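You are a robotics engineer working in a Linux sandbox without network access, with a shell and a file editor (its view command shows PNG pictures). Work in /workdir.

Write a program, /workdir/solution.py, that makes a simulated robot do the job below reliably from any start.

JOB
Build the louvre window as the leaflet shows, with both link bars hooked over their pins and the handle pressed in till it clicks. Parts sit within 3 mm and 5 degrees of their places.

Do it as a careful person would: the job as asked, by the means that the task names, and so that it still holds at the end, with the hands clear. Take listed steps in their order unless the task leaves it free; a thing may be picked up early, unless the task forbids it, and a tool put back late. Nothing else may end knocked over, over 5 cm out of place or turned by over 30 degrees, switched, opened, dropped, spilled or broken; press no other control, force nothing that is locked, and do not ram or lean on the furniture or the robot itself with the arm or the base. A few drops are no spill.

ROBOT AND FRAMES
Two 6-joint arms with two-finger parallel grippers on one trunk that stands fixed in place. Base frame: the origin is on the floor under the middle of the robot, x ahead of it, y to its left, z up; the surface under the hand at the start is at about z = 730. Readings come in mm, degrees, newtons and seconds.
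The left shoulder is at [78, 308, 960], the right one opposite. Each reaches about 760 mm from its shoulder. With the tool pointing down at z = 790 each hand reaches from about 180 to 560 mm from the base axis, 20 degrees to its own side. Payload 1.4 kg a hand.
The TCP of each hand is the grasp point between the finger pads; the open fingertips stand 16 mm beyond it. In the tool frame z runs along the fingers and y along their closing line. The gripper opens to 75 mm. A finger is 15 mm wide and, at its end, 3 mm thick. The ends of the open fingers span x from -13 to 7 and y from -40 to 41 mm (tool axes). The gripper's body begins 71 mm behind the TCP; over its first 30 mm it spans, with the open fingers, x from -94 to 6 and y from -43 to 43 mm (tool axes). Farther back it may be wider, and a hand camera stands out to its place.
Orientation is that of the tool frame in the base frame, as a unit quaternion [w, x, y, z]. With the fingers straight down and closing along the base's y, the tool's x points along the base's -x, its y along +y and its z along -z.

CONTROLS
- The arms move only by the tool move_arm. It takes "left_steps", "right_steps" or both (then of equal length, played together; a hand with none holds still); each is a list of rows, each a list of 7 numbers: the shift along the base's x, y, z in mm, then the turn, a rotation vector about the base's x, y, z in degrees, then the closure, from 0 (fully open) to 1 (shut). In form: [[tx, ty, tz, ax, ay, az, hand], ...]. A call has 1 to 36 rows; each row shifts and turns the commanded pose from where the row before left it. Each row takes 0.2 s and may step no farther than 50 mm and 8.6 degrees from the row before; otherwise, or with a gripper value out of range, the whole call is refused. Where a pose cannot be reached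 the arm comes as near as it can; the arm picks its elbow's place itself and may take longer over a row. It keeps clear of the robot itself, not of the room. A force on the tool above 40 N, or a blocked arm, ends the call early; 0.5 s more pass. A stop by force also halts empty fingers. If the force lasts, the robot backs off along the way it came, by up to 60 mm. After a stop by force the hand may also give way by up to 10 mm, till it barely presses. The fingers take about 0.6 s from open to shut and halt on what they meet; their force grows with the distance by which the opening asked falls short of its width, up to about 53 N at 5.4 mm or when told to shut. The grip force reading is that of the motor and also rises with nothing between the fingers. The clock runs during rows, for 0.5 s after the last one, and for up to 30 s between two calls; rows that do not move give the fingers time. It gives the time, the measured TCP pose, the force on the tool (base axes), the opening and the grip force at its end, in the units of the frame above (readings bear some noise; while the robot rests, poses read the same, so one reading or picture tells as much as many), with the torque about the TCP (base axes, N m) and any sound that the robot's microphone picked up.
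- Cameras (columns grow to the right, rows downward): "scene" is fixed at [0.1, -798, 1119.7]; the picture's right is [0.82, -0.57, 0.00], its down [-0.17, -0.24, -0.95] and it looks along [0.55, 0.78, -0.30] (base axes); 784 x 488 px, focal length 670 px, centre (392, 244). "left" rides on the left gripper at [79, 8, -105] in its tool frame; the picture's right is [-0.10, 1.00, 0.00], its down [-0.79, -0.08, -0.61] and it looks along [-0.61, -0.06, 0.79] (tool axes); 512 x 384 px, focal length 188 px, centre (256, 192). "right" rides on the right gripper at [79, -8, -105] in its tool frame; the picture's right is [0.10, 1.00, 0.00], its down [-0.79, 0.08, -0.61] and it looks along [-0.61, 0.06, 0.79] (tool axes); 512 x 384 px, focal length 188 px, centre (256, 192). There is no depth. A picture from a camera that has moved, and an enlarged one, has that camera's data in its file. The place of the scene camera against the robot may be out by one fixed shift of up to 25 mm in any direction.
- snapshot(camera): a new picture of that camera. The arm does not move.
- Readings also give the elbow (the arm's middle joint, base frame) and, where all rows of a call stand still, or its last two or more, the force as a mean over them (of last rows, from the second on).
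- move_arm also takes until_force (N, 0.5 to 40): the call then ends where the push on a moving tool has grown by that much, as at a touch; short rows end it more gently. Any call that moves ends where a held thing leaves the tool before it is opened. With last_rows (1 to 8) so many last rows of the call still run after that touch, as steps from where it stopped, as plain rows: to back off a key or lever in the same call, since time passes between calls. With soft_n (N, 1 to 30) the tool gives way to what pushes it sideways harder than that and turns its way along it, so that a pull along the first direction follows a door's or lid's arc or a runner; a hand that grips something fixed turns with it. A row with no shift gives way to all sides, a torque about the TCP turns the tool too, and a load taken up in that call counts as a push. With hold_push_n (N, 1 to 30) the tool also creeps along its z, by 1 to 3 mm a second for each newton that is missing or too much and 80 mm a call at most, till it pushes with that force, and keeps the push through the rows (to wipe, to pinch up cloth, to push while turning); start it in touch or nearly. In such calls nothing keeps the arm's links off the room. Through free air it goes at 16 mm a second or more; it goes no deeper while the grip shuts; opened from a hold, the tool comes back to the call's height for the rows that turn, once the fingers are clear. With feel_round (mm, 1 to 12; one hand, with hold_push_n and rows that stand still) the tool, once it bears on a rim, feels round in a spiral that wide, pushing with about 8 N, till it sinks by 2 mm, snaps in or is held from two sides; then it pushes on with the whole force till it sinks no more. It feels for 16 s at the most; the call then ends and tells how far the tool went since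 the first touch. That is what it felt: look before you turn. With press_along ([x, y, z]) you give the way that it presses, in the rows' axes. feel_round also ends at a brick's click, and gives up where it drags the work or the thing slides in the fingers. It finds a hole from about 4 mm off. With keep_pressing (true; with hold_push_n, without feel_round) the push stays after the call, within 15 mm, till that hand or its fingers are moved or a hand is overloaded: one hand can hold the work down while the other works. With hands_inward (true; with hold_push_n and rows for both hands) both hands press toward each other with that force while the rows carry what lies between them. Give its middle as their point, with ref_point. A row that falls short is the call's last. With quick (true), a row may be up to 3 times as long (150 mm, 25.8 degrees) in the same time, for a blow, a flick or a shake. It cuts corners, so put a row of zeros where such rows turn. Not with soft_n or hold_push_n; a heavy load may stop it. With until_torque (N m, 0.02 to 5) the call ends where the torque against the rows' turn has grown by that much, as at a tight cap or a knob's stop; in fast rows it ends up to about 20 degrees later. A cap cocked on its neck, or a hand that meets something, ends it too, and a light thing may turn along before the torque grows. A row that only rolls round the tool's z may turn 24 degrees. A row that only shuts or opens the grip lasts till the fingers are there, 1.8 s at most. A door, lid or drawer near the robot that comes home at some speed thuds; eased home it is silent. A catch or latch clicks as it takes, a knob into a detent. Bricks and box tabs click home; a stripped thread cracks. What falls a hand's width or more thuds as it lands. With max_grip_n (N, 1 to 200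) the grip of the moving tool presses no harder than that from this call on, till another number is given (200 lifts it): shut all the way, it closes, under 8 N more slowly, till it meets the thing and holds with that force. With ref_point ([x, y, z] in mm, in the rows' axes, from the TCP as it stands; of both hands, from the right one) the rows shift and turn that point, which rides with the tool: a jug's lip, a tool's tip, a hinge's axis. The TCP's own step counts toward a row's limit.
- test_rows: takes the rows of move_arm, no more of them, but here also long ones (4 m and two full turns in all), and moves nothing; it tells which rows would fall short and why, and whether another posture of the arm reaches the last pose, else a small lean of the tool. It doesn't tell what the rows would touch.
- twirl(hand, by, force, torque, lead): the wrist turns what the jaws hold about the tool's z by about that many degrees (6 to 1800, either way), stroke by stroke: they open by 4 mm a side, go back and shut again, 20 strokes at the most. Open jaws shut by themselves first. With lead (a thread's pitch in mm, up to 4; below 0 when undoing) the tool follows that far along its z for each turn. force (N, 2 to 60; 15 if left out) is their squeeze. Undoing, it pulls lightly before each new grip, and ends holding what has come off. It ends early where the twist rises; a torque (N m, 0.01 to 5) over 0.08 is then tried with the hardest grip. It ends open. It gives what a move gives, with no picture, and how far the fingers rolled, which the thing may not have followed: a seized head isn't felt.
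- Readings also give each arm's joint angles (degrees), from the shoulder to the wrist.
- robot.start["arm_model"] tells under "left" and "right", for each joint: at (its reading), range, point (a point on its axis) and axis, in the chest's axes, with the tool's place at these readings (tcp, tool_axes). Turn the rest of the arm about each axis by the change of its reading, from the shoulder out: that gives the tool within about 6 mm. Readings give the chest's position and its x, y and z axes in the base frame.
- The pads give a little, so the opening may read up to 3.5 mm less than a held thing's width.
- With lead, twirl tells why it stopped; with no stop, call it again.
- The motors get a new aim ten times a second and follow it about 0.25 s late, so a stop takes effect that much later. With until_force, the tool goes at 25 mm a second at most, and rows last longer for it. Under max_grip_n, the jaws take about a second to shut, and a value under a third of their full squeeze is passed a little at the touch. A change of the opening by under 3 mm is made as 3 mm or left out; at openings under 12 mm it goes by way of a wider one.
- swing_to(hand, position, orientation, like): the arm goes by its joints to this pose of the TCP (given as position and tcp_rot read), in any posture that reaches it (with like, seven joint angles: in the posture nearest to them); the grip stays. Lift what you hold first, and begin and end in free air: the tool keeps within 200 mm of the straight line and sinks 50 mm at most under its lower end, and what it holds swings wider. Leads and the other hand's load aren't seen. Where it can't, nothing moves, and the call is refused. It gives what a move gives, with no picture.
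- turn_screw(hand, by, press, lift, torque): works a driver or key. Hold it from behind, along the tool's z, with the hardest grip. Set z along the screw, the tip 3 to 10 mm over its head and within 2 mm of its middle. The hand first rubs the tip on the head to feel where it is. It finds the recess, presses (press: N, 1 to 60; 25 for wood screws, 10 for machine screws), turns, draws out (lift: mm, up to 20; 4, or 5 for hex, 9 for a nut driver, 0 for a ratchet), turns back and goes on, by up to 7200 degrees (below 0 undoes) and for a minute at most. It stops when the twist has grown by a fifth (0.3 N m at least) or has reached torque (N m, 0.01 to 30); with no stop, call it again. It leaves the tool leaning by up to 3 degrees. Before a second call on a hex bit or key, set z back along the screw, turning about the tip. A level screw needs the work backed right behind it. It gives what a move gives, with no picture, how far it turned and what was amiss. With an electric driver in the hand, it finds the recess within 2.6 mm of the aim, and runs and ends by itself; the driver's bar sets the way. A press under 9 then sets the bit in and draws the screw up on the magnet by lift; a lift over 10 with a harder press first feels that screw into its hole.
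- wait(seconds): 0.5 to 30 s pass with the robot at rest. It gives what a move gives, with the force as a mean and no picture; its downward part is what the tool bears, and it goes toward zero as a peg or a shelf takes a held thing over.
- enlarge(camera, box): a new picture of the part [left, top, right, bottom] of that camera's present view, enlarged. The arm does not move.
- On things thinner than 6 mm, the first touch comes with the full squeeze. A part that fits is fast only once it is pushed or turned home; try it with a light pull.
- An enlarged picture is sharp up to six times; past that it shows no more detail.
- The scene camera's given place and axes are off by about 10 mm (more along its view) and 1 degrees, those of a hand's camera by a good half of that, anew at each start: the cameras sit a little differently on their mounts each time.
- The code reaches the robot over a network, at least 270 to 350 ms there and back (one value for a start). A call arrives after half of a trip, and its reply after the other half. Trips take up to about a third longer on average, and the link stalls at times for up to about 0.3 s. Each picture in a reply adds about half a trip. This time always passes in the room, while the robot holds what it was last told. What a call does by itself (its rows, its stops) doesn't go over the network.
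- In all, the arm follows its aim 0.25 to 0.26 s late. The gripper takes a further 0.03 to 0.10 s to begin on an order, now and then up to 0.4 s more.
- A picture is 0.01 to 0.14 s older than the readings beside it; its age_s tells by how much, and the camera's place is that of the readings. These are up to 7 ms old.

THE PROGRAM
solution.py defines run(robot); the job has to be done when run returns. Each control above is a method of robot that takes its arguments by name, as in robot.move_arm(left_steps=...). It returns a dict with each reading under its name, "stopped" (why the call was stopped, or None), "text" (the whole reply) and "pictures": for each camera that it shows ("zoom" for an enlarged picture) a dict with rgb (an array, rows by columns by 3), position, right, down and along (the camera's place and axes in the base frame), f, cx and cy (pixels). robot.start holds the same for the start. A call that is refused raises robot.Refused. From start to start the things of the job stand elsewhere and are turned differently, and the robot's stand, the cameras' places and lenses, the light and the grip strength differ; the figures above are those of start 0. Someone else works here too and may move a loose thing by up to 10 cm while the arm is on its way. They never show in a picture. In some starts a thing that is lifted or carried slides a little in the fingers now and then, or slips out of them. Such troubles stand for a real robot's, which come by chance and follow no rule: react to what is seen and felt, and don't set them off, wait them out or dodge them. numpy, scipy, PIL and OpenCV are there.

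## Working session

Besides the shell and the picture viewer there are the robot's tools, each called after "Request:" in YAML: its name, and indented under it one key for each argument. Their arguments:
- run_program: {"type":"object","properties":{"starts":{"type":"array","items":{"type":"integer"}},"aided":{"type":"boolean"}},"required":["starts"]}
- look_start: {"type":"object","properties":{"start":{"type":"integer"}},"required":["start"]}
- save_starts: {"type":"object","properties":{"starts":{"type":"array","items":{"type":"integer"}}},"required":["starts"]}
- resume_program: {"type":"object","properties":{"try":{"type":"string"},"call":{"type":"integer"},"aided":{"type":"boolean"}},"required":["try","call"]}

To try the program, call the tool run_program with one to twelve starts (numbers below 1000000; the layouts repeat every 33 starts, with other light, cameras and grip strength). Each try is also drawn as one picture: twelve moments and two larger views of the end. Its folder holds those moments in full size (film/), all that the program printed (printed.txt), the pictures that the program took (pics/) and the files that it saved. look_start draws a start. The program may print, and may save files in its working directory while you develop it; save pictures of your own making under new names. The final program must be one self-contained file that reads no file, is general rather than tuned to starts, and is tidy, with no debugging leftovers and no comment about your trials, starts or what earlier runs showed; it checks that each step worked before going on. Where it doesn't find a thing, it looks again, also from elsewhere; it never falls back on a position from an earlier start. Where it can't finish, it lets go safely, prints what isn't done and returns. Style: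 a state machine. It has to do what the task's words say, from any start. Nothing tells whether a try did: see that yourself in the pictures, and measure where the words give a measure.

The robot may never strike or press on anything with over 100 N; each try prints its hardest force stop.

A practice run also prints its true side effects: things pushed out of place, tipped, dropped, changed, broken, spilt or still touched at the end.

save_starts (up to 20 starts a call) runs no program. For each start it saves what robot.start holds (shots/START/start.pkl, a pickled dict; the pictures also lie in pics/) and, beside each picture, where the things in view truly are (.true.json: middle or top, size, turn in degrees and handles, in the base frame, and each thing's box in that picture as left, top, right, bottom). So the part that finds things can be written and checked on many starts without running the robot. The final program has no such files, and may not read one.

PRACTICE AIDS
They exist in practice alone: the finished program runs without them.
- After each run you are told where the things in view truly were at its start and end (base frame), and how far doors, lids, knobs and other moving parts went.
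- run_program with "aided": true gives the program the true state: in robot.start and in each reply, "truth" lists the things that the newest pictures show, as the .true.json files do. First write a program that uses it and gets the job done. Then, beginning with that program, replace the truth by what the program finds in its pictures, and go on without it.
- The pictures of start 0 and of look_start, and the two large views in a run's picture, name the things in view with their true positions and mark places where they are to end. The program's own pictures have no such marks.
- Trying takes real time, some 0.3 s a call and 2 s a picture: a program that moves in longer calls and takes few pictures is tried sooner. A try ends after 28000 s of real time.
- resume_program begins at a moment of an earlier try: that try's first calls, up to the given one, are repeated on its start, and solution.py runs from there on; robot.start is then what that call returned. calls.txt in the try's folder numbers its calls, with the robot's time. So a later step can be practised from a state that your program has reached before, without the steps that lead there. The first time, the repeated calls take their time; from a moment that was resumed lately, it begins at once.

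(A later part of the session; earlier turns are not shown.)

```bash
cd /workdir && cat src/f_scene.py
```

```text
# ---------------------------------------------------------------- finding things

WORKPLACE = np.array([400.0, 50.0, TABLE + 30])
UNKNOWN = Shape([block((150, 900), (-900, 900), (0, 125)), block((500, 900), (-900, 900), (0, 190)),
                 block((570, 900), (-900, 900), (0, 270))], 900)
LOW_THINGS = Shape([block((150, 900), (-900, 900), (0, 110))], 900)
OUTSKIRTS = Shape([block((150, 900), (-900, -600), (0, 110)), block((150, 900), (580, 900), (0, 110)),
                   block((660, 900), (360, 900), (0, 270)), block((840, 900), (-900, 900), (0, 400))], 900)
FLAT_DOUBT = np.array([15, 15, 0.01, 0.01, 0.01, 8])
IN_RACK = np.array([3, 3.5, 2, 0.6, 0.6, 0.9])
SURE, GLIMPSED = 0.62, 0.35


def levelled(T):
    """The nearest pose that stands flat on the table."""
    return heading(UP, T[:3, 0], [*T[:2, 3], TABLE])


class Scene(Body):
    """Finds the frame and the parts, and keeps track of them."""

    def __init__(self, robot):
        super().__init__(robot)
        self.forget()

    def forget(self):
        """Starts with nothing known of the table, and keeps the arms above all that may be on it."""
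        self.frame, self.unknown = None, Thing(UNKNOWN, shift(0, 0, TABLE))
        self.things = [Thing(PLATFORM, shift(0, 0, TABLE)), self.unknown, Thing(OUTSKIRTS, shift(0, 0, TABLE))]
        self.calibration, self.wide_views = Calibration(self.arms), []

    def loose(self, shape):
        return [thing for thing in self.things if thing.shape is shape and thing.seat is None]

    def seated(self):
        return [thing for thing in self.things if thing.seat is not None]

    def move_frame(self, T):
        self.frame.T = T
        for part in self.seated():
            part.T = T @ part.seat

    def solids(self):
        """The things that pictures show as modelled, held ones included."""
        things = self.things + [arm.held for arm in self.arms if arm.held]
        return [thing for thing in things if thing.shape not in (UNKNOWN, LOW_THINGS, OUTSKIRTS, *RACKS.values())]

    def visit(self, wishes):
        """Takes arms to where they see points: {arm: (points, distances, cost of the directions and joint angles)}."""
        goals = {arm: REST for arm in self.arms if arm not in wishes}
        for arm, wish in wishes.items():
            other = self.other(arm)
            q = np.array([0.0, 0, 90, 80, 90, 0]) if other in wishes and other not in goals else goals.get(other)
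            goals[arm] = self.vantage(arm, *wish, [self.balls(other, q)], skip=[self.unknown])
            if goals[arm] is None:
                raise Setback(f"the {arm.side} hand finds no place to look from")
        self.travel(goals)

    def tour(self, points, distances, count):
        """Takes arms, one stop after the other, to see their points from directions far apart: {arm: points}."""
        earlier = {arm: [] for arm in points}

        def cost(arm):
            whim = self.random.normal(0, 40, 3)
            return lambda directions, q: 200 * (1 - directions[:, 2]) + directions @ whim - 320 * np.minimum(
                cdist(directions, [-UP, *earlier[arm]]).min(1), 0.75)

        for _ in range(count):
            self.visit({arm: (points[arm], distances, cost(arm)) for arm in points})
            for arm in points:
                earlier[arm].append(unit(arm.camera(arm.motors)[:3, 3] - points[arm].mean(0)))
            yield

    # -- the frame

    def match_frame(self, view, seeds):
        """The frame as one picture shows it, allowing for a camera that is some degrees off; sets the view's pose."""
        light = view.unblocked(np.log(cv2.GaussianBlur(view.image[..., 2], (0, 0), 1.2) + 12))

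        def score(poses):
            bright, dark = np.split(view.probe(light, poses, FRAME_MARKS), 2, axis=1)
            contrast = np.clip(np.nan_to_num(bright - dark), -0.2, 0.35 * FRAME_WEIGHTS ** 0.7) @ FRAME_WEIGHTS ** 0.7
            tilt = np.degrees(norm(poses[:, :2, 2]))
            sunk = put(inv(poses), view.eye)[:, 2] - (view.eye[2] - TABLE)
            return contrast - (tilt / 5) ** 2 - (sunk / 20) ** 2

        poses, scores = seeds, score(seeds)
        for count, reach in ((150, 14), (30, 7)):
            poses = distinct(poses, scores, count, reach)
            poses, scores = hunt(score, [view], FRAME, poses, reach, [40, 40, 30, 8, 8, 8], self.random, keep=20)
        trials = []
        for T in distinct(poses, scores, 3, 15):
            rate = Outline(view, Thing(FRAME, T)).rater(1.3)
            poses, scores = hunt(lambda poses: 10 * score(poses) + rate(poses), [view], FRAME, np.array([T] * 12),
                                 6, [20, 20, 20, 4, 4, 4], self.random, width=20, keep=4)
            trials.append((scores[0], poses[0]))
        T = max(trials, key=lambda trial: trial[0])[1]
        level = levelled(T)
        view.T = level @ inv(T) @ view.T
        adjust([view], [Thing(FRAME, level)], [Belief(view, [15, 15, 15, 3, 3, 3])], (2, 2, 2, 1.5))
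        dbg.log("match", [int(t[0]) for t in trials])  #DEV
        return level

    def find_frame(self, view):
        """Looks for the frame anywhere in front of the robot; the brass bush tells which way round it lies.

        Returns its pose, either way round, or None.
        """
        view.T = view.arm.camera(view.motors)
        x, y, yaw = grid(np.arange(-180, 181, 12), np.arange(-240, 241, 12), np.arange(0, 180, 5))
        frame = Thing(FRAME, self.match_frame(view, shift(WORKPLACE[0] + x, WORKPLACE[1] + y, TABLE) @ turn("z", yaw)))
        share, length = support(adjust([view], [frame], [], (2,)))
        spots = [put(frame.T @ turn("z", yaw), rod("z", BUSH, [(FRAME_TOP + 5, 5)], 8)) for yaw in (0, 180)]
        colours = [sample(view.image, view.pixels(spot)).mean(0) + 5 for spot in spots]
        brass = [np.log(green / blue) for _, green, blue in colours]
        dbg.log("frame", share, length, brass, frame.T[:3, 3])  #DEV
        if share < 0.62 or length < 950:
            return None
        if abs(brass[0] - brass[1]) > 0.3 and view.shows(spots[np.argmax(brass)]).all():
            self.frame = Thing(FRAME, frame.T @ turn("z", 180 * np.argmax(brass)))
            self.frame.merit = 1.0
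            self.things.append(self.frame)
        return frame.T

    def orient(self, view, landmarks, rough=False):
        """Sets a view's pose by things whose places are known, and returns their outlines.

        A rough search, for the frame, allows for a camera that is some centimetres off.
        """
        view.T = view.arm.camera(view.motors)
        if rough:
            slips = self.random.normal(size=(6000, 6)) * [15, 15, 12, 4, 4, 4]
            view.T = self.frame.T @ inv(self.match_frame(view, nudge(self.frame.T, slips, view.eye))) @ view.T
        return register(view, landmarks, (2 if rough else 4) * CAMERA_DOUBT, self.random, self.solids())

    def sight(self, view, landmark, rough=False):
        """Calibrates with a view of a landmark; tells whether the landmark was seen well enough for that."""
        outlines = self.orient(view, [landmark], rough)
        share, length = support(outlines)
        dbg.log("sight", view.arm.side, view.n, "%.2f %d" % (share, length), gap(view.T, view.arm.camera(view.motors)))  #DEV
        if share < 0.6 or length < 4.5 * landmark.shape.radius:
            return False
        self.calibration.add(outlines[0])
        self.calibration.solve()
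        return True

    def sight_fingers(self, arm):
        """Finds how the camera sits on the hand from a picture of the open fingers."""
        tips = Thing(fingertips(arm.opening), np.eye(4))
        view = self.look(arm, put(arm.tool, np.vstack(tips.shape.solids)))
        view.T, view.blocked[:] = arm.mount(), 9999
        rate = Outline(view, tips).rater(1.5)
        poses, _ = hunt(rate, [view], tips.shape, np.array([tips.T] * 10), 2.5, [3, 3, 4, 0.4, 0.4, 0.4], self.random)
        view.T = inv(poses[0]) @ view.T
        outlines = adjust([view], [tips], [Belief(view, [2, 2, 2, 0.3, 0.3, 0.3])], (1, 1, 0.7, 0.7))
        dbg.log("fingers", arm.side, support(outlines), gap(view.T, arm.mount()))  #DEV
        if support(outlines)[0] > 0.7:
            self.calibration.add(outlines[0], on_hand=True)
            self.calibration.solve()

    def locate_frame(self):
        """Finds the frame, and calibrates both arms by seeing it in many postures."""
        def wish(arm, points, distances, x, y):
            earlier = np.array([arm.q] + [sighting[0] for sighting in self.calibration.sightings[arm]])
            best, variety = unit([x, -y * arm.sign, 0.85]), 2 * bool(self.frame)
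            return points, distances, lambda directions, q: (220 * norm(directions - best)
                                                             - variety * np.minimum(cdist(q, earlier).min(1), 85))

        points = WORKPLACE + block((-170, 170), (-200, 200), [0])
        for lean in [(-0.1, 0.45), (0.1, 0.7), (-0.4, 0.45), (0, 0.2)] * 3:
            distances = (300, 400) if self.frame else (380, 460)
            self.visit({arm: wish(arm, points, distances, *lean) for arm in (self.right, self.left)})
            views = [self.look(arm) for arm in (self.right, self.left)]
            self.wide_views += views
            for view in views:
                T = self.frame.T if self.frame else self.find_frame(view)
                if T is not None:
                    points = put(T, block((-140, 140), (-140, 140), [FRAME_TOP]))
            if self.frame:
                for view in views:
                    self.sight(view, self.frame, rough=True) or self.sight(view, self.frame, rough=True)
                if min(map(len, self.calibration.sightings.values())) >= 4:
                    return
        raise Setback("the frame can't be seen well enough")

    # -- the parts

    def refresh(self, views):
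        for view in views:
            view.T = view.arm.camera(view.motors)
        return views

    def find_standing(self, views, shape, xs, ys, yaws, limit, least, widths, height=0.0, doubt=FLAT_DOUBT):
        """Things that stand upright, at about a known height, anywhere in a part of the table."""
        x, y, yaw = grid(xs, ys, yaws)
        seeds = shift(x, y, TABLE + height) @ turn("z", yaw)
        merit = tint(views, shape.colour, seeds, shape.spots)
        seeds = seeds[np.argsort(-merit)[:8000]]
        for thing in self.solids():
            seeds = seeds[thing.distance(put(seeds, shape.spots[::3])).min(1, initial=9) > 0]

        def prior(poses):
            return -((poses[:, 2, 3] - TABLE - height) / 25) ** 2 - 3 * (1 - poses[:, 2, 2])

        found = search(views, shape, seeds, doubt, widths, limit, least, self.random, prior)
        dbg.log("standing", shape.colour, [(gap(t.T, shift(0, 0, 0)), round(float(t.score), 2)) for t in found])  #DEV
        return found

    def find_racked(self, views, shape, low, high, limit):
        """Slats or bars that stand on edge in their rack, in a part of the table."""
        found = self.find_standing(views, shape, np.arange(low[0], high[0], 12), np.arange(low[1], high[1], 4),
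                                   np.arange(-21, 22, 3), limit, 0.1, (4, 3, 1.5), 6.0, [15, 15, 2, 0.01, 0.01, 5])
        for part in found:
            refit(views, part, IN_RACK * [4, 0.4, 0.5, 0.3, 0.3, 0.5], self.random, part.T[:3, :3])
        return found

    def confirm(self, views, parts, doubt):
        """Fits the parts' edges to the views; returns those that the views bear out, each with its merit."""
        beliefs = [Belief(view, CAMERA_DOUBT) for view in views] + [Belief(part, doubt) for part in parts]
        outlines = adjust(views, parts, beliefs, (2, 2, 1.5, 1.5), self.solids())
        for part in parts:
            share, length = support(outlines, part)
            part.merit = share * min(1, length / (6 * part.shape.radius))
            dbg.log("stray", part.centre, "%.2f %.2f %d" % (part.score, share, length), part.T[2, :3])  #DEV
        dbg.fit("strays", outlines, None, None)  #DEV
        return [part for part in parts if part.merit > 0.4]

    def find_fallen(self, views, shape, low, high, limit, found):
        """Parts that lie any way up in a part of the table, besides those found; things of like colour are left out."""
        look, alike = (FALLEN_BAR, (FRAME, SLAT, CLIP)) if shape is BAR else (shape, ())
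        known = [thing for thing in self.solids()
                 if thing.shape.colour == shape.colour or thing.shape in (LEAFLET, PLATFORM, *alike)]
        rest = [view.without(known + found) for view in views]
        if shape.colour == "dark":
            seeds, widths = tumbled(rest, look, low, high, self.solids(), self.random), (3, 1.5)
        else:
            seeds, widths = strewn(rest, look, low, high, self.random), (5, 2.5, 1.2)
        parts = search(rest, look, seeds, [10, 10, 8, 20, 20, 20], widths, limit + 1 - len(found), 0.45, self.random,
                       lambda poses: resting(shape, poses))
        for part in parts:
            part.shape = shape
        return self.confirm(views, parts, [3, 3, 3, 8, 8, 8])

    def find_strays(self, views, shape, low, high, limit):
        """Parts in a part of the table, in their rack or not; they replace those that were known there."""
        old = [part for part in self.loose(shape) if (low < part.centre[:2]).all() and (part.centre[:2] < high).all()]
        self.things = [thing for thing in self.things if thing not in old]
        found = self.confirm(views, self.find_racked(views, shape, low, high, limit), IN_RACK) if shape in RACKS else []
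        if len(found) < max(len(old), 1):
            found += self.find_fallen(views, shape, low, high, limit, found)
        for part, earlier in itertools.product(found, old):
            if norm(earlier.centre - part.centre) < 25:
                part.merit, part.failures = max(part.merit, min(earlier.merit + 0.12, SURE)), earlier.failures
        self.things += sorted(found, key=lambda part: -part.merit)[:limit]

    def find_tray(self, views):
        """The tray, that way round which the pictures bear out best; the sights of it calibrate the arm."""
        trials = []
        for yaws in (np.arange(-90, 90, 10), np.arange(90, 270, 10)):
            for tray in self.find_standing(self.refresh(views), TRAY, np.arange(260, 640, 14), np.arange(-450, 0, 14),
                                           yaws, 1, 0.15, (5, 2)):
                beliefs = [Belief(view, 2 * CAMERA_DOUBT) for view in self.refresh(views)] + [Belief(tray, FLAT_DOUBT)]
                for _ in range(2):
                    for view in views:
                        self.orient(view, [tray])
                    outlines = adjust(views, [tray], beliefs, (5, 5, 3, 3, 2, 1.5), self.solids())
                trials.append((support(outlines)[0], tray))
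        dbg.log("tray", [round(float(t[0]), 2) for t in trials])  #DEV
        share, tray = max(trials, key=lambda trial: trial[0], default=(0, None))
        if share > 0.5:
            self.things.append(tray)
            for view in views:
                self.sight(view, tray)
            self.find_handle(self.refresh(views), tray)

    def find_handle(self, views, tray):
        """The handle, where it stands in the tray's boss."""
        stand = tray.T @ shift(*BOSS, 6)
        seeds = nudge(stand, self.random.normal(size=(300, 6)) * [1, 1, 1, 4, 4, 0])
        for handle in search(views, HANDLE, seeds, [2, 2, 1, 4, 4, 0.1], (2.5, 1.2), 1, 0.3, self.random,
                             lambda poses: -np.sum((gap(poses, stand) / [10, 10, 10, 30, 30, 99]) ** 2, -1)):
            dbg.log("handle", gap(handle.T, stand), handle.score)  #DEV
            handle.merit = 1.0
            self.things.append(handle)

    def survey(self):
        """Looks over the table on both sides of the frame and notes all that is on it."""
        near, far = block((170, 480), (-540, -40), [TABLE + 15]), block((440, 780), (-520, -60), [TABLE + 15])
        rack = block((260, 620), (110, 470), [TABLE + 70])
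        views = {arm: [] for arm in self.arms}
        for _ in self.tour({self.right: near, self.left: rack}, (340, 420), 3):
            for arm, points in ((self.right, near), (self.left, rack)):
                self.wide_views.append(self.look(arm))
                self.sight(self.wide_views[-1], self.frame)
                views[arm].append(self.look(arm, points))
            views[self.right].append(self.look(self.right, far))
        self.things += self.find_standing(self.refresh(self.wide_views), LEAFLET, np.arange(460, 860, 25),
                                          np.arange(-900, 400, 25), np.arange(-16, 17, 8), 2, 0.33, (14, 6),
                                          doubt=FLAT_DOUBT * [2, 2, 1, 1, 1, 1])
        self.unknown.shape = LOW_THINGS
        for _ in self.tour({self.right: far}, (290, 380), 2):
            views[self.right].append(self.look(self.right, far))
        self.things.remove(self.unknown)
        self.find_tray(views[self.right])
        for arm, shape, y, count in ((self.left, SLAT, 0, 3), (self.right, BAR, -580, 2)):
            for part in self.find_racked(self.refresh(views[arm]), shape, (260, y), (640, y + 580), count):
                part.merit = 1.0
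                self.things += [part, Thing(RACKS[shape], levelled(part.T))]
        self.find_strays(views[self.right], CLIP, np.array([180, -580]), np.array([800, 20]), 6)

    def inspect(self, shape, centre, reach, limit):
        """Looks from three sides for parts of a shape around a point on the table."""
        arm = self.left if centre[1] > 60 else self.right
        points = block((-reach, reach), (-reach, reach), [0]) + [*centre[:2], TABLE + 15]
        views = [self.look(arm, points) for _ in self.tour({arm: points}, (130 + reach, 210 + reach), 3)]
        self.find_strays(views, shape, centre[:2] - reach, centre[:2] + reach, limit)

    def relocate_frame(self):
        """Finds the frame again after it has been moved, with all that is seated in it."""
        points = put(self.frame.T, block((-200, 200), (-200, 200), [FRAME_TOP]))
        x, y, yaw = grid(np.arange(-120, 121, 8), np.arange(-120, 121, 8), np.arange(-40, 41, 4))
        for arm in self.arms:
            for _ in self.tour({arm: points}, (380, 460), 2):
                view = self.look(arm)
                level = self.match_frame(view, self.frame.T @ shift(x, y, 0) @ turn("z", yaw))
                T = arm.camera(arm.motors) @ inv(view.T) @ level
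                if support(adjust([view], [Thing(FRAME, level)], [], (2,)))[0] > 0.5:
                    self.move_frame(levelled(T))
                    self.frame.merit = 1.0
                    return
        raise Setback("the frame can't be found again")
```

```bash
cd /workdir && cat src/i_machine.py src/h_skills.py
```

```text
# ---------------------------------------------------------------- the state machine

PATIENCE = 30
PATIENCE = 15  #DEV
TILES = np.array([(x, y) for x in (330, 620) for y in (-430, -150, 130, 410)], float)


class Job(Fitter):
    """Each state is a method that does one stage of the work and returns the next state."""

    def __init__(self, robot):
        super().__init__(robot)
        self.steps, self.detours = list(STEPS), 0
        self.surveyed, self.plan, self.spots = False, None, []

    @property
    def step(self):
        return self.steps[0]

    @property
    def holder(self):
        return next((arm for arm in self.arms if arm.held), None)

    def missing(self, shape):
        """How many parts of a shape are still to be seated."""
        return sum(step.kind.shape is shape for step in self.steps)

    def calibrating(self):
        self.locate_frame()
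        for arm in self.arms:
            self.sight_fingers(arm)
        return self.surveying

    def surveying(self):
        """Looks over the table; where slats, bars or the handle are missing, it begins anew, twice at the most."""
        self.survey()
        if self.detours < 2 and sum(len(self.loose(shape)) for shape in (SLAT, BAR, HANDLE)) < 6:
            raise Setback("not all parts were found")
        self.surveyed = True
        return self.choosing

    def relocating(self):
        self.relocate_frame()
        return self.routing if self.holder else self.choosing

    def choosing(self):
        """Decides how to get hold of a part, unless one already sits in the seat."""
        kind = self.step.kind
        parts = self.urgent(self.step) or self.loose(kind.shape)
        for part in parts:
            if part.merit and part.failures < 2 and self.is_near(part, self.step, 7):
                self.plan = self.right, part
                return self.reviewing
        self.plan = self.choose(self.step, parts)
        part = self.plan.part if self.plan else next((part for part in parts if not part.merit), None)
        if part and part.merit < kind.sure:
            self.spots.insert(0, (part.centre, kind.shape.radius + (40 if part.merit else 100)))
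        elif part and part.failures % 4 < 3:
            return self.picking if isinstance(self.plan, Pick) else self.dragging
        elif part:
            part.failures += 1
        return self.searching

    def searching(self):
        """Looks at the next spot; with none left, at the whole table, tile by tile."""
        shape = self.step.kind.shape
        self.detours += 1
        if not self.spots:
            usual = (400, 300 if shape is SLAT else -300)
            self.spots = [(tile, 170) for tile in TILES[np.argsort(norm(TILES - usual))]]
        self.inspect(shape, *self.spots.pop(0), self.missing(shape))
        return self.choosing

    def dragging(self):
        self.drag(self.plan)
        return self.choosing

    def picking(self):
        return self.routing if self.pick(self.step.kind, self.plan) else self.choosing

    def routing(self):
        """Decides whether this hand seats the part, passes it on, or lays it down to take it anew."""
        arm, kind = self.holder, self.step.kind
        if arm.held.failures >= 5 and kind in (CLIPS, HANDLES):
            return self.laying_down
        costs = self.placings(arm, self.step, inv(arm.grip)[None], np.array([arm.width]))[0]
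        dbg.log("routing", arm.side, costs.min())  #DEV
        if costs.min() > 200 + 100 * arm.held.failures:
            return self.passing
        arm.grip = arm.grip @ inv(kind.symmetries[costs.argmin()])
        return self.lining_up

    def examining(self):
        self.examine(self.holder)
        return self.routing

    def passing(self):
        self.detours += 1
        self.hand_over(self.holder, self.step)
        return self.routing

    def laying_down(self):
        self.holder.held.failures = 0
        self.lay_down(self.holder)
        return self.relocating

    def lining_up(self):
        if self.line_up(self.holder, self.step):
            return self.inserting
        self.detours += 1
        return self.routing

    def inserting(self):
        arm = self.holder
        self.enter(arm, self.step)
        self.press_home(arm, self.step)
        self.plan = arm, arm.held
        self.let_go(arm, 5, 35)
        return self.checking

    def checking(self):
        arm, part = self.plan
        sits = self.check(arm, self.step, part)
        self.lift_clear(arm)
        return self.noting if sits else self.reviewing

    def reviewing(self):
        """Looks at the seat from other sides."""
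        arm, part = self.plan
        part.failures += 1
        for _ in self.tour({each: part.corners for each in self.arms}, (260, 380), 2):
            if self.check(arm, self.step, part):
                return self.noting
        part.merit = 0.0
        raise Setback(f"the {self.step.kind.name} does not sit in its place")

    def noting(self):
        """Takes the step as done; once all parts of a kind are seated, no loose ones are left."""
        _, part = self.plan
        part.seat = self.steps.pop(0).seat
        if not self.missing(part.shape):
            self.things = [thing for thing in self.things if thing not in self.loose(part.shape)]
        self.move_frame(levelled(self.frame.T))
        self.detours, self.spots = 0, []
        return self.choosing if self.steps else self.parking

    def recovering(self):
        """Notes a part that has slipped out, gets the hands clear, and goes on from what is then known."""
        self.detours += 1
        for arm in self.arms:
            if arm.held and arm.opening < SHUT:
                part, arm.held = arm.held, None
                part.T, part.merit = shift(0, 0, TABLE - part.corners[:, 2].min()) @ part.T, 0.0
                self.things.append(part)
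            elif arm.held:
                arm.held.failures += 1
            self.lift_clear(arm)
        if not self.surveyed:
            return self.restarting
        if not self.frame.merit:
            return self.relocating
        if self.holder:
            return self.examining if self.holder.held.failures % 2 else self.routing
        return self.choosing

    def restarting(self):
        self.forget()
        return self.calibrating

    def giving_up(self):
        self.detours = 0
        for _ in range(5):
            with contextlib.suppress(Setback):
                if self.holder:
                    self.lay_down(self.holder)
        return self.parking

    def parking(self):
        self.travel({arm: REST for arm in self.arms})
        return None


def run(robot):
    job = Job(robot)
    state = job.calibrating
    job, state = dbg.start(robot, globals())  #DEV
    while state:
        dbg.state(job, state)  #DEV
        try:
            state = state()
        except (Setback, robot.Refused, ValueError, IndexError, cv2.error) as trouble:
            print(f"While {state.__name__.replace('_', ' ')}: {trouble}")
            dbg.setback()  #DEV
            state = None if state in (job.giving_up, job.parking) else job.recovering
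        if job.detours > PATIENCE:
            state = job.giving_up
    for step in job.steps:
        print("Not done:", step.name)


# ---------------------------------------------------------------- handling parts

ON_TABLE = np.array([3, 3, 2.5, 2.5, 2.5, 3])
IN_HAND = np.array([4, 0.7, 4, 0.8, 5, 0.8])
IN_AIR = np.array([3, 3, 3, 2.5, 2.5, 2.5])
IN_SEAT = np.array([1.5, 1.5, 3, 2, 2, 2])
SIGHT_DOUBT = np.array([1.0, 1.0, 1.0, 0.3, 0.3, 0.3])
HOVER = 5.0
PECKS = ((0, 0), (0, 1.5), (0, -1.5), (1.3, 0), (-1.3, 0))


def squared(grip, grasp):
    """A part's pose in the hand once the pads have turned it flat and brought it to the middle."""
    axis = grip[:3, np.abs(grip[1, :3]).argmax()]
    spin = Rotation.align_vectors([[0, np.sign(axis[1]), 0]], [axis])[0].as_rotvec(degrees=True)
    grip = nudge(grip, [0, 0, 0, *spin], PAD)
    return shift(0, -put(grip @ grasp, PAD)[1], 0) @ grip


class Fitter(Planner):
    """Picks parts up, passes them from hand to hand, and seats them."""

    def reach(self, arm, tool):
        """Takes the hand to a pose in free air; the other arm steps aside if it is in the way."""
        other, q = self.other(arm), self.line(arm, tool, tool)[0]
        if between(self.balls(arm, fill([arm.q, q], 12)), self.balls(other)).min() < 60:
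            self.travel({other: REST, arm: q})
        else:
            self.travel({arm: q})

    def back_off(self, arm, distance=BACK_OFF):
        """Draws the hand back along its fingers, as far as the arm can."""
        tools = arm.tool @ shift(0, 0, -np.linspace(0, distance, 9))
        self.glide(arm, tools[np.isfinite(arm.ik(tools, margin=-1.5)[:, 0]).cumprod().sum() - 1], speed=20)

    def lift_clear(self, arm, least=0.0):
        """Lifts the hand straight up till it and its load are clear of all things, or as far as the arm can.

        A load that is caught is put back and let go.
        """
        start, heights = arm.tool, np.arange(least, 130 + 90 * bool(arm.held), 10)
        q = arm.ik(shift(0, 0, heights) @ start, margin=-1)
        q = q[:np.isfinite(q[:, 0]).cumprod().sum()]
        height = heights[np.minimum(self.clearance(self.balls(arm, q)), 12).argmax()] if len(q) else 0
        if height:
            self.glide(arm, shift(0, 0, height) @ start, speed=12)
        if arm.held and arm.tool[2, 3] - start[2, 3] < min(height - 12, height / 2):
            self.glide(arm, start, speed=8, trust=0)
            self.let_go(arm, 8)
            self.frame.merit = 0.0
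            raise Setback("the part is caught")

    def release(self, arm, spare=12.0):
        """Opens the hand by so much on each side."""
        arm.held = None
        self.set_fingers(arm, arm.opening + 2 * spare)

    def let_go(self, arm, spare, distance=BACK_OFF):
        """Leaves the held part where it is, and draws the hand back."""
        arm.held.merit = 0.0
        self.things.append(arm.held)
        self.release(arm, spare)
        self.back_off(arm, distance)

    def make_out(self, views, part, twins, doubt, axes=np.eye(3)):
        """Sets a part's pose by the views, if need be turned to a twin's; returns how well they bear it out."""
        start, trials = part.T, []
        for k, twin in enumerate([np.eye(4), *twins]):
            part.T = start @ twin
            outlines = refit(views, part, doubt, self.random, axes, self.solids())
            share, length = support(outlines)
            trials.append((share * min(length / 100, 1) - 0.04 * bool(k), part.T, outlines))
            if trials[0][0] > 0.8:
                break
        share, part.T, outlines = max(trials, key=lambda trial: trial[0])
        dbg.fit("part %s" % np.round([100 * t[0] for t in trials]), outlines, part, start, self.frame if len(views) > 1 else None)  #DEV
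        return share

    def close_in(self, arm, part, grasp, width):
        """Takes the open hand in to the grasp and shuts it."""
        goal, opening = part.T @ grasp, FULL_OPENING * (1 - arm.closure)
        self.settle(arm, goal @ shift(0, 0, -20), goal[:3, 2], within=1.8)
        self.glide(arm, goal, speed=8, trust=0)
        short = -put(inv(goal), arm.tool[:3, 3])[2]
        if short < 6:
            self.set_fingers(arm, 0)
        dbg.log("closed", arm.side, "short %.1f" % short, "width", arm.opening, width, gap(arm.tool, goal))  #DEV
        askew = np.degrees(np.arccos(np.abs(grasp[:3, 1]).max().clip(0, 1)))
        if short >= 6 or not max(width - 4.5, SHUT) < arm.opening < width + max(3, askew / 2 - 1):
            self.set_fingers(arm, opening)
            self.back_off(arm)
            raise Setback("the fingers did not close on the part as they should")
        arm.held, arm.width, arm.grip = part, width, squared(inv(arm.tool) @ part.T, grasp)

    def pick(self, kind, pick):
        """Picks a loose part up, after a last look from just in front of it; tells whether it lay as planned."""
        arm, part, planned = pick.arm, pick.part, pick.part.T
        part.failures += 1
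        arm.closure = 1 - pick.opening / FULL_OPENING
        self.reach(arm, part.T @ pick.grasp @ shift(0, 0, -BACK_OFF))
        part.merit = self.make_out([self.look(arm, part.corners)], part, kind.twins,
                                   IN_RACK if kind.shape in RACKS else ON_TABLE)
        if part.merit < max(kind.sure - 0.06 * (part.failures - 1), GLIMPSED):
            part.T, part.merit = planned, 0.0
            raise Setback(f"the {kind.name} is not where it was")
        if norm(gap(part.T @ pick.grasp, planned @ pick.grasp)) > 14:
            return False
        part.merit = 0.0
        self.close_in(arm, part, pick.grasp, pick.width)
        self.things.remove(part)
        part.failures = 0
        self.lift_clear(arm, kind.lift)
        return True

    def drag(self, drag):
        """Drags a part over the table under the shut fingertips."""
        arm, part = drag.arm, drag.part
        part.failures += 1
        arm.closure = 1.0
        self.reach(arm, shift(0, 0, 35) @ drag.tool)
        self.settle(arm, shift(0, 0, 6) @ drag.tool, -UP, within=2.0)
        self.glide(arm, drag.tool, speed=4, trust=0)
        part.T, part.merit = drag.motion @ part.T, 0.0
        self.bear_down(arm, drag.motion @ drag.tool, 4.0, put(arm.tool, FINGERTIP * UP))
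        self.lift_clear(arm, 30)

    def lay_down(self, arm):
        """Lays the held part on a free part of the table."""
        tool = self.plan_lay_down(arm)
        self.reach(arm, shift(0, 0, 45) @ tool)
        self.glide(arm, tool, speed=8, trust=0)
        self.let_go(arm, 8)

    def hand_over(self, giver, step):
        """Passes the held part to the other hand."""
        taker, part = self.other(giver), giver.held
        grasp, width, giving, taking = self.plan_handover(giver, step)
        taker.closure = 1 - (width + 28) / FULL_OPENING
        self.travel({giver: giving, taker: taking})
        view, felt = self.look(taker, part.corners), part.T
        share = self.make_out([view], part, (), IN_AIR * (1 + part.failures / 2))
        if share < GLIMPSED and not part.failures:
            raise Setback(f"the {step.kind.name} can't be made out in the hand")
        self.close_in(taker, Thing(part.shape, part.T if share > SURE else felt), grasp, width)
        taker.held = part
        self.release(giver)
        self.back_off(giver)

    def side_view(self, arm, postures, points):
        """Joint angles from which the other hand sees points from this hand's side, and is clear of its postures."""
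        side, whim = arm.fk(postures[0])[:3, 1], self.random.normal(0, 80 * bool(arm.held.failures), 3)
        q = self.vantage(self.other(arm), points, (220, 400),
                         lambda ways, _: 450 * (1 - np.abs(ways @ side)) + ways @ whim,
                         self.balls(arm, np.array(postures), load=False), skip=self.seated())
        return REST if q is None else q

    def examine(self, arm):
        """Has the other hand look at a held part that may have turned or slid far between the pads."""
        part, watcher, shape = arm.held, self.other(arm), arm.held.shape
        self.travel({watcher: self.side_view(arm, [arm.q], part.corners)})
        x, z, spin = grid(np.arange(-12, 13, 3), np.arange(-12, 13, 3), np.arange(-90, 91, 3))
        seeds, axes = arm.tool @ nudge(arm.grip, np.c_[x, 0 * x, z, 0 * x, spin, 0 * x], PAD), arm.tool[:3, :3]
        view = self.look(watcher, np.vstack(put(seeds[::20], shape.corners)), margin=0)
        to_tool, pad = inv(arm.tool), inv(arm.grip) @ shift(*PAD)

        def prior(poses):
            return -0.012 * norm(gap(to_tool @ poses @ pad, shift(*PAD)) / (IN_AIR * [2.5, 1, 2.5, 1, 15, 1])) ** 2

        doubt = np.diag(IN_AIR) @ np.kron(np.eye(2), axes.T)
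        twins = [inv(part.T) @ found.T for by_colour in (False, True)
                 for found in search([view], shape, seeds, doubt, (3, 1.5), 1, -9, self.random, prior, by_colour)]
        share = self.make_out([view], part, twins, IN_AIR, axes)
        slide = gap(to_tool @ part.T @ pad, shift(*PAD)) * [1, 0, 1, 0, 1, 0]
        dbg.log("slide", share, slide)  #DEV
        if share > 0.45 and norm(slide) > 7:
            arm.grip = nudge(arm.grip, slide, PAD)
        part.T = arm.tool @ arm.grip

    # -- seating

    def goal(self, arm, step, x=0.0, y=0.0, z=0.0):
        """The tool's pose that brings the held part to this offset from its seat."""
        return self.frame.T @ step.seat @ shift(x, y, z) @ inv(arm.grip)

    def offset(self, part, step, points):
        """Where these points of a part are, from their places when it is seated."""
        return put(inv(self.frame.T @ step.seat) @ part.T, points) - points

    def height(self, part, step):
        """How far the part's tips are above their places."""
        return self.offset(part, step, step.kind.tips)[:, 2].mean()

    def watch(self, arm, step, q):
        """Joint angles from which the other hand sees the seat from the side, while this arm comes down from q."""
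        seats = self.frame.T @ step.seat @ shift(0, 0, [0, step.kind.entry])
        down = self.line(arm, arm.fk(q), self.goal(arm, step))[-1]
        pressing = down + arm.yielding(down, -step.kind.forces[0] * UP, arm.fk(down)[:3, 3])
        return self.side_view(arm, [q, (q + down) / 2, down, pressing], np.vstack(put(seats, step.kind.shape.corners)))

    def frame_view(self, arm, landmarks):
        """A whole picture from a hand's camera with its pose set by the frame, or None if that is not seen."""
        view, trials = self.look(arm), []
        for rough in (False, True):
            outlines = self.orient(view, landmarks, rough)
            share, length = support(outlines)
            dbg.fit("frame " + arm.side, outlines, view, view.T_read)  #DEV
            trials.append((share * min(length / 400, 1), view.T))
            if trials[0][0] > 0.68:
                break
        share, view.T = max(trials, key=lambda trial: trial[0])
        return view if share > 0.52 else None

    def gauge(self, arm, step, part, doubt, twins=()):
        """Measures with both cameras where a part is against the frame, and where the frame is for this arm.

        Returns how well the pictures bear out the part's pose.
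        """
        landmarks = [self.frame, *(each for each in self.seated() if each.shape is CLIP)]
        points, guess = np.vstack([part.corners, put(self.frame.T @ step.seat, part.shape.corners)]), part.T
        wholes, closes, beliefs = [], [], []
        for each in (arm, self.other(arm)):
            whole = self.frame_view(each, landmarks)
            if whole:
                close = self.look(each, points, margin=20)
                close.T, wholes, closes = whole.T, wholes + [whole], closes + [close]
                beliefs += [Belief(whole, 4 * CAMERA_DOUBT), Belief(close, 0.15 * CAMERA_DOUBT, anchor=whole)]
            elif each is arm:
                self.frame.merit = 0.0
                raise Setback("the frame is not where it was")
        if arm.held:
            part.T = guess = closes[0].T @ inv(arm.mount()) @ arm.grip
        axes = (guess @ inv(arm.grip))[:3, :3]
        self.make_out(closes, part, twins, doubt + SIGHT_DOUBT, axes)
        beliefs.append(Belief(part, doubt, axes, anchor=closes[0]) if arm.held else Belief(part, doubt))
        outlines = adjust(wholes + closes, [*landmarks, part], beliefs, (2, 2, 1.5, 1.5, 1, 1), self.solids())
        share, length = support([outline for outline in outlines if outline.view in closes], part)
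        dbg.fit("gauge", [outline for outline in outlines if outline.view in closes], part, guess, self.frame, wholes)  #DEV
        world = arm.camera(arm.motors) @ inv(closes[0].T)
        self.move_frame(world @ self.frame.T)
        part.T = world @ part.T
        return share * min(length / 100, 1)

    def gauge_grip(self, arm, step, doubt):
        """Measures how the part sits in the hand."""
        part = arm.held
        share = self.gauge(arm, step, part, doubt)
        if share < SURE:
            share = self.gauge(arm, step, part, IN_HAND * [2.5, 1.5, 2.5, 1.5, 2.5, 1.5], step.kind.twins)
        if share < 0.5:
            raise Setback(f"the {step.kind.name} can't be made out in the hand")
        arm.grip = inv(arm.tool) @ part.T

    def hover(self, arm, step, x=0.0, y=0.0):
        """Brings the part's tips to just above the way in; a clip comes from inside the frame, along the jamb."""
        inward = float(step.kind is CLIPS)
        way = (self.frame.T @ step.seat)[:3, :3] @ unit([0.4 * inward, 0, -1])
        goal = self.goal(arm, step, x - inward, y, step.kind.entry + HOVER)
        self.settle(arm, goal, way, 0.9, put(arm.grip, step.kind.tips))

    def line_up(self, arm, step):
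        """Brings the held part over its seat and measures it there; tells whether it sits in the hand as planned."""
        kind, planned = step.kind, arm.grip
        above = self.goal(arm, step, -4.0 * (kind is CLIPS), 0, kind.rise)
        q = self.line(arm, above, above)[0]
        self.travel({self.other(arm): self.watch(arm, step, q), arm: q})
        self.gauge_grip(arm, step, IN_HAND)
        if norm(gap(arm.grip, planned)[3:]) > 12:
            return False
        for _ in range(3):
            self.hover(arm, step)
            before = self.offset(arm.held, step, kind.tips)
            self.gauge_grip(arm, step, IN_HAND / 2)
            change = self.offset(arm.held, step, kind.tips) - before
            dbg.log("change", change.ravel(), "now", self.offset(arm.held, step, kind.tips).ravel())  #DEV
            if np.abs(change).max() < 3:
                return True
        raise Setback(f"the {kind.name} does not keep still")

    def enter(self, arm, step):
        """Lowers the lined-up part into the way in; where it meets the rim, it tries a little to each side.

        A clip that stops at the end of its tongue's taper is turned to and fro.
        """
        kind, part = step.kind, arm.held
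        depth = 17 if kind is BARS else 12
        for x, y in PECKS:
            miss = self.offset(part, step, kind.tips) - [x - (kind is CLIPS), y, kind.entry + HOVER]
            if norm(miss * [1, 1, 0.35]).max() > 1:
                self.hover(arm, step, x, y)
            self.glide(arm, *(self.goal(arm, step, x, y, kind.entry + z) for z in (1, -depth)), speed=4, trust=0)
            dbg.log("peck", x, y, self.offset(part, step, kind.tips).ravel(), arm.force)  #DEV
            for twist in (3, -3) if kind is CLIPS else ():
                if kind.entry - depth + 6.5 < self.height(part, step) < kind.entry - 2:
                    self.glide(arm, nudge(self.goal(arm, step, x, y, kind.entry - depth - 4), [0, 0, 0, 0, 0, twist],
                                          put(part.T, kind.tips[0])), speed=3, trust=0)
                    dbg.log("twist", twist, self.offset(part, step, kind.tips).ravel(), arm.force)  #DEV
            if self.height(part, step) < kind.entry - depth + 6.5:
                return
            self.glide(arm, self.goal(arm, step, x, y, kind.entry + HOVER + 3), speed=8)
        raise Setback(f"the {kind.name} does not go in")

    def press_home(self, arm, step):
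        """Lowers the part all the way and presses on it: the handle till it clicks, the others till they are down."""
        kind, part, clicks = step.kind, arm.held, self.clicks
        self.glide(arm, self.goal(arm, step), speed=9, trust=0)
        for force in kind.forces:
            self.bear_down(arm, self.goal(arm, step), force, put(part.T, kind.tips.mean(0)))
            dbg.log("pressed", force, self.clicks - clicks, self.offset(part, step, kind.tips).ravel(), arm.force)  #DEV
            if self.clicks > clicks if kind is HANDLES else self.height(part, step) < 3:
                return
        if not (self.is_fast(arm) if kind is HANDLES else self.height(part, step) < 7):
            raise Setback(f"the {kind.name} does not go home")

    def is_fast(self, arm):
        """Tries the held part with a light pull."""
        start = arm.tool
        self.glide(arm, shift(0, 0, 16) @ start, speed=5, trust=0)
        if arm.tool[2, 3] > start[2, 3] + 6:
            return False
        self.ease_off(arm)
        return True

    def is_near(self, part, step, slack):
        """Whether a part's middle is near its place; a slat, whose ends the clips hide, gets more slack lengthwise."""
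        miss = self.offset(part, step, part.shape.centre[None])[0]
        return norm(miss / [3 if step.kind is SLATS else 1, 1, 1]) < slack

    def check(self, arm, step, part):
        """Looks at a part that was let go in its seat; tells whether it sits there."""
        part.T = self.frame.T @ step.seat
        part.merit = self.gauge(arm, step, part, IN_SEAT)
        dbg.log("seated", step.name, "%.2f" % part.merit, self.offset(part, step, part.shape.corners).mean(0))  #DEV
        return part.merit > 0.45 and self.is_near(part, step, 3.5)
```

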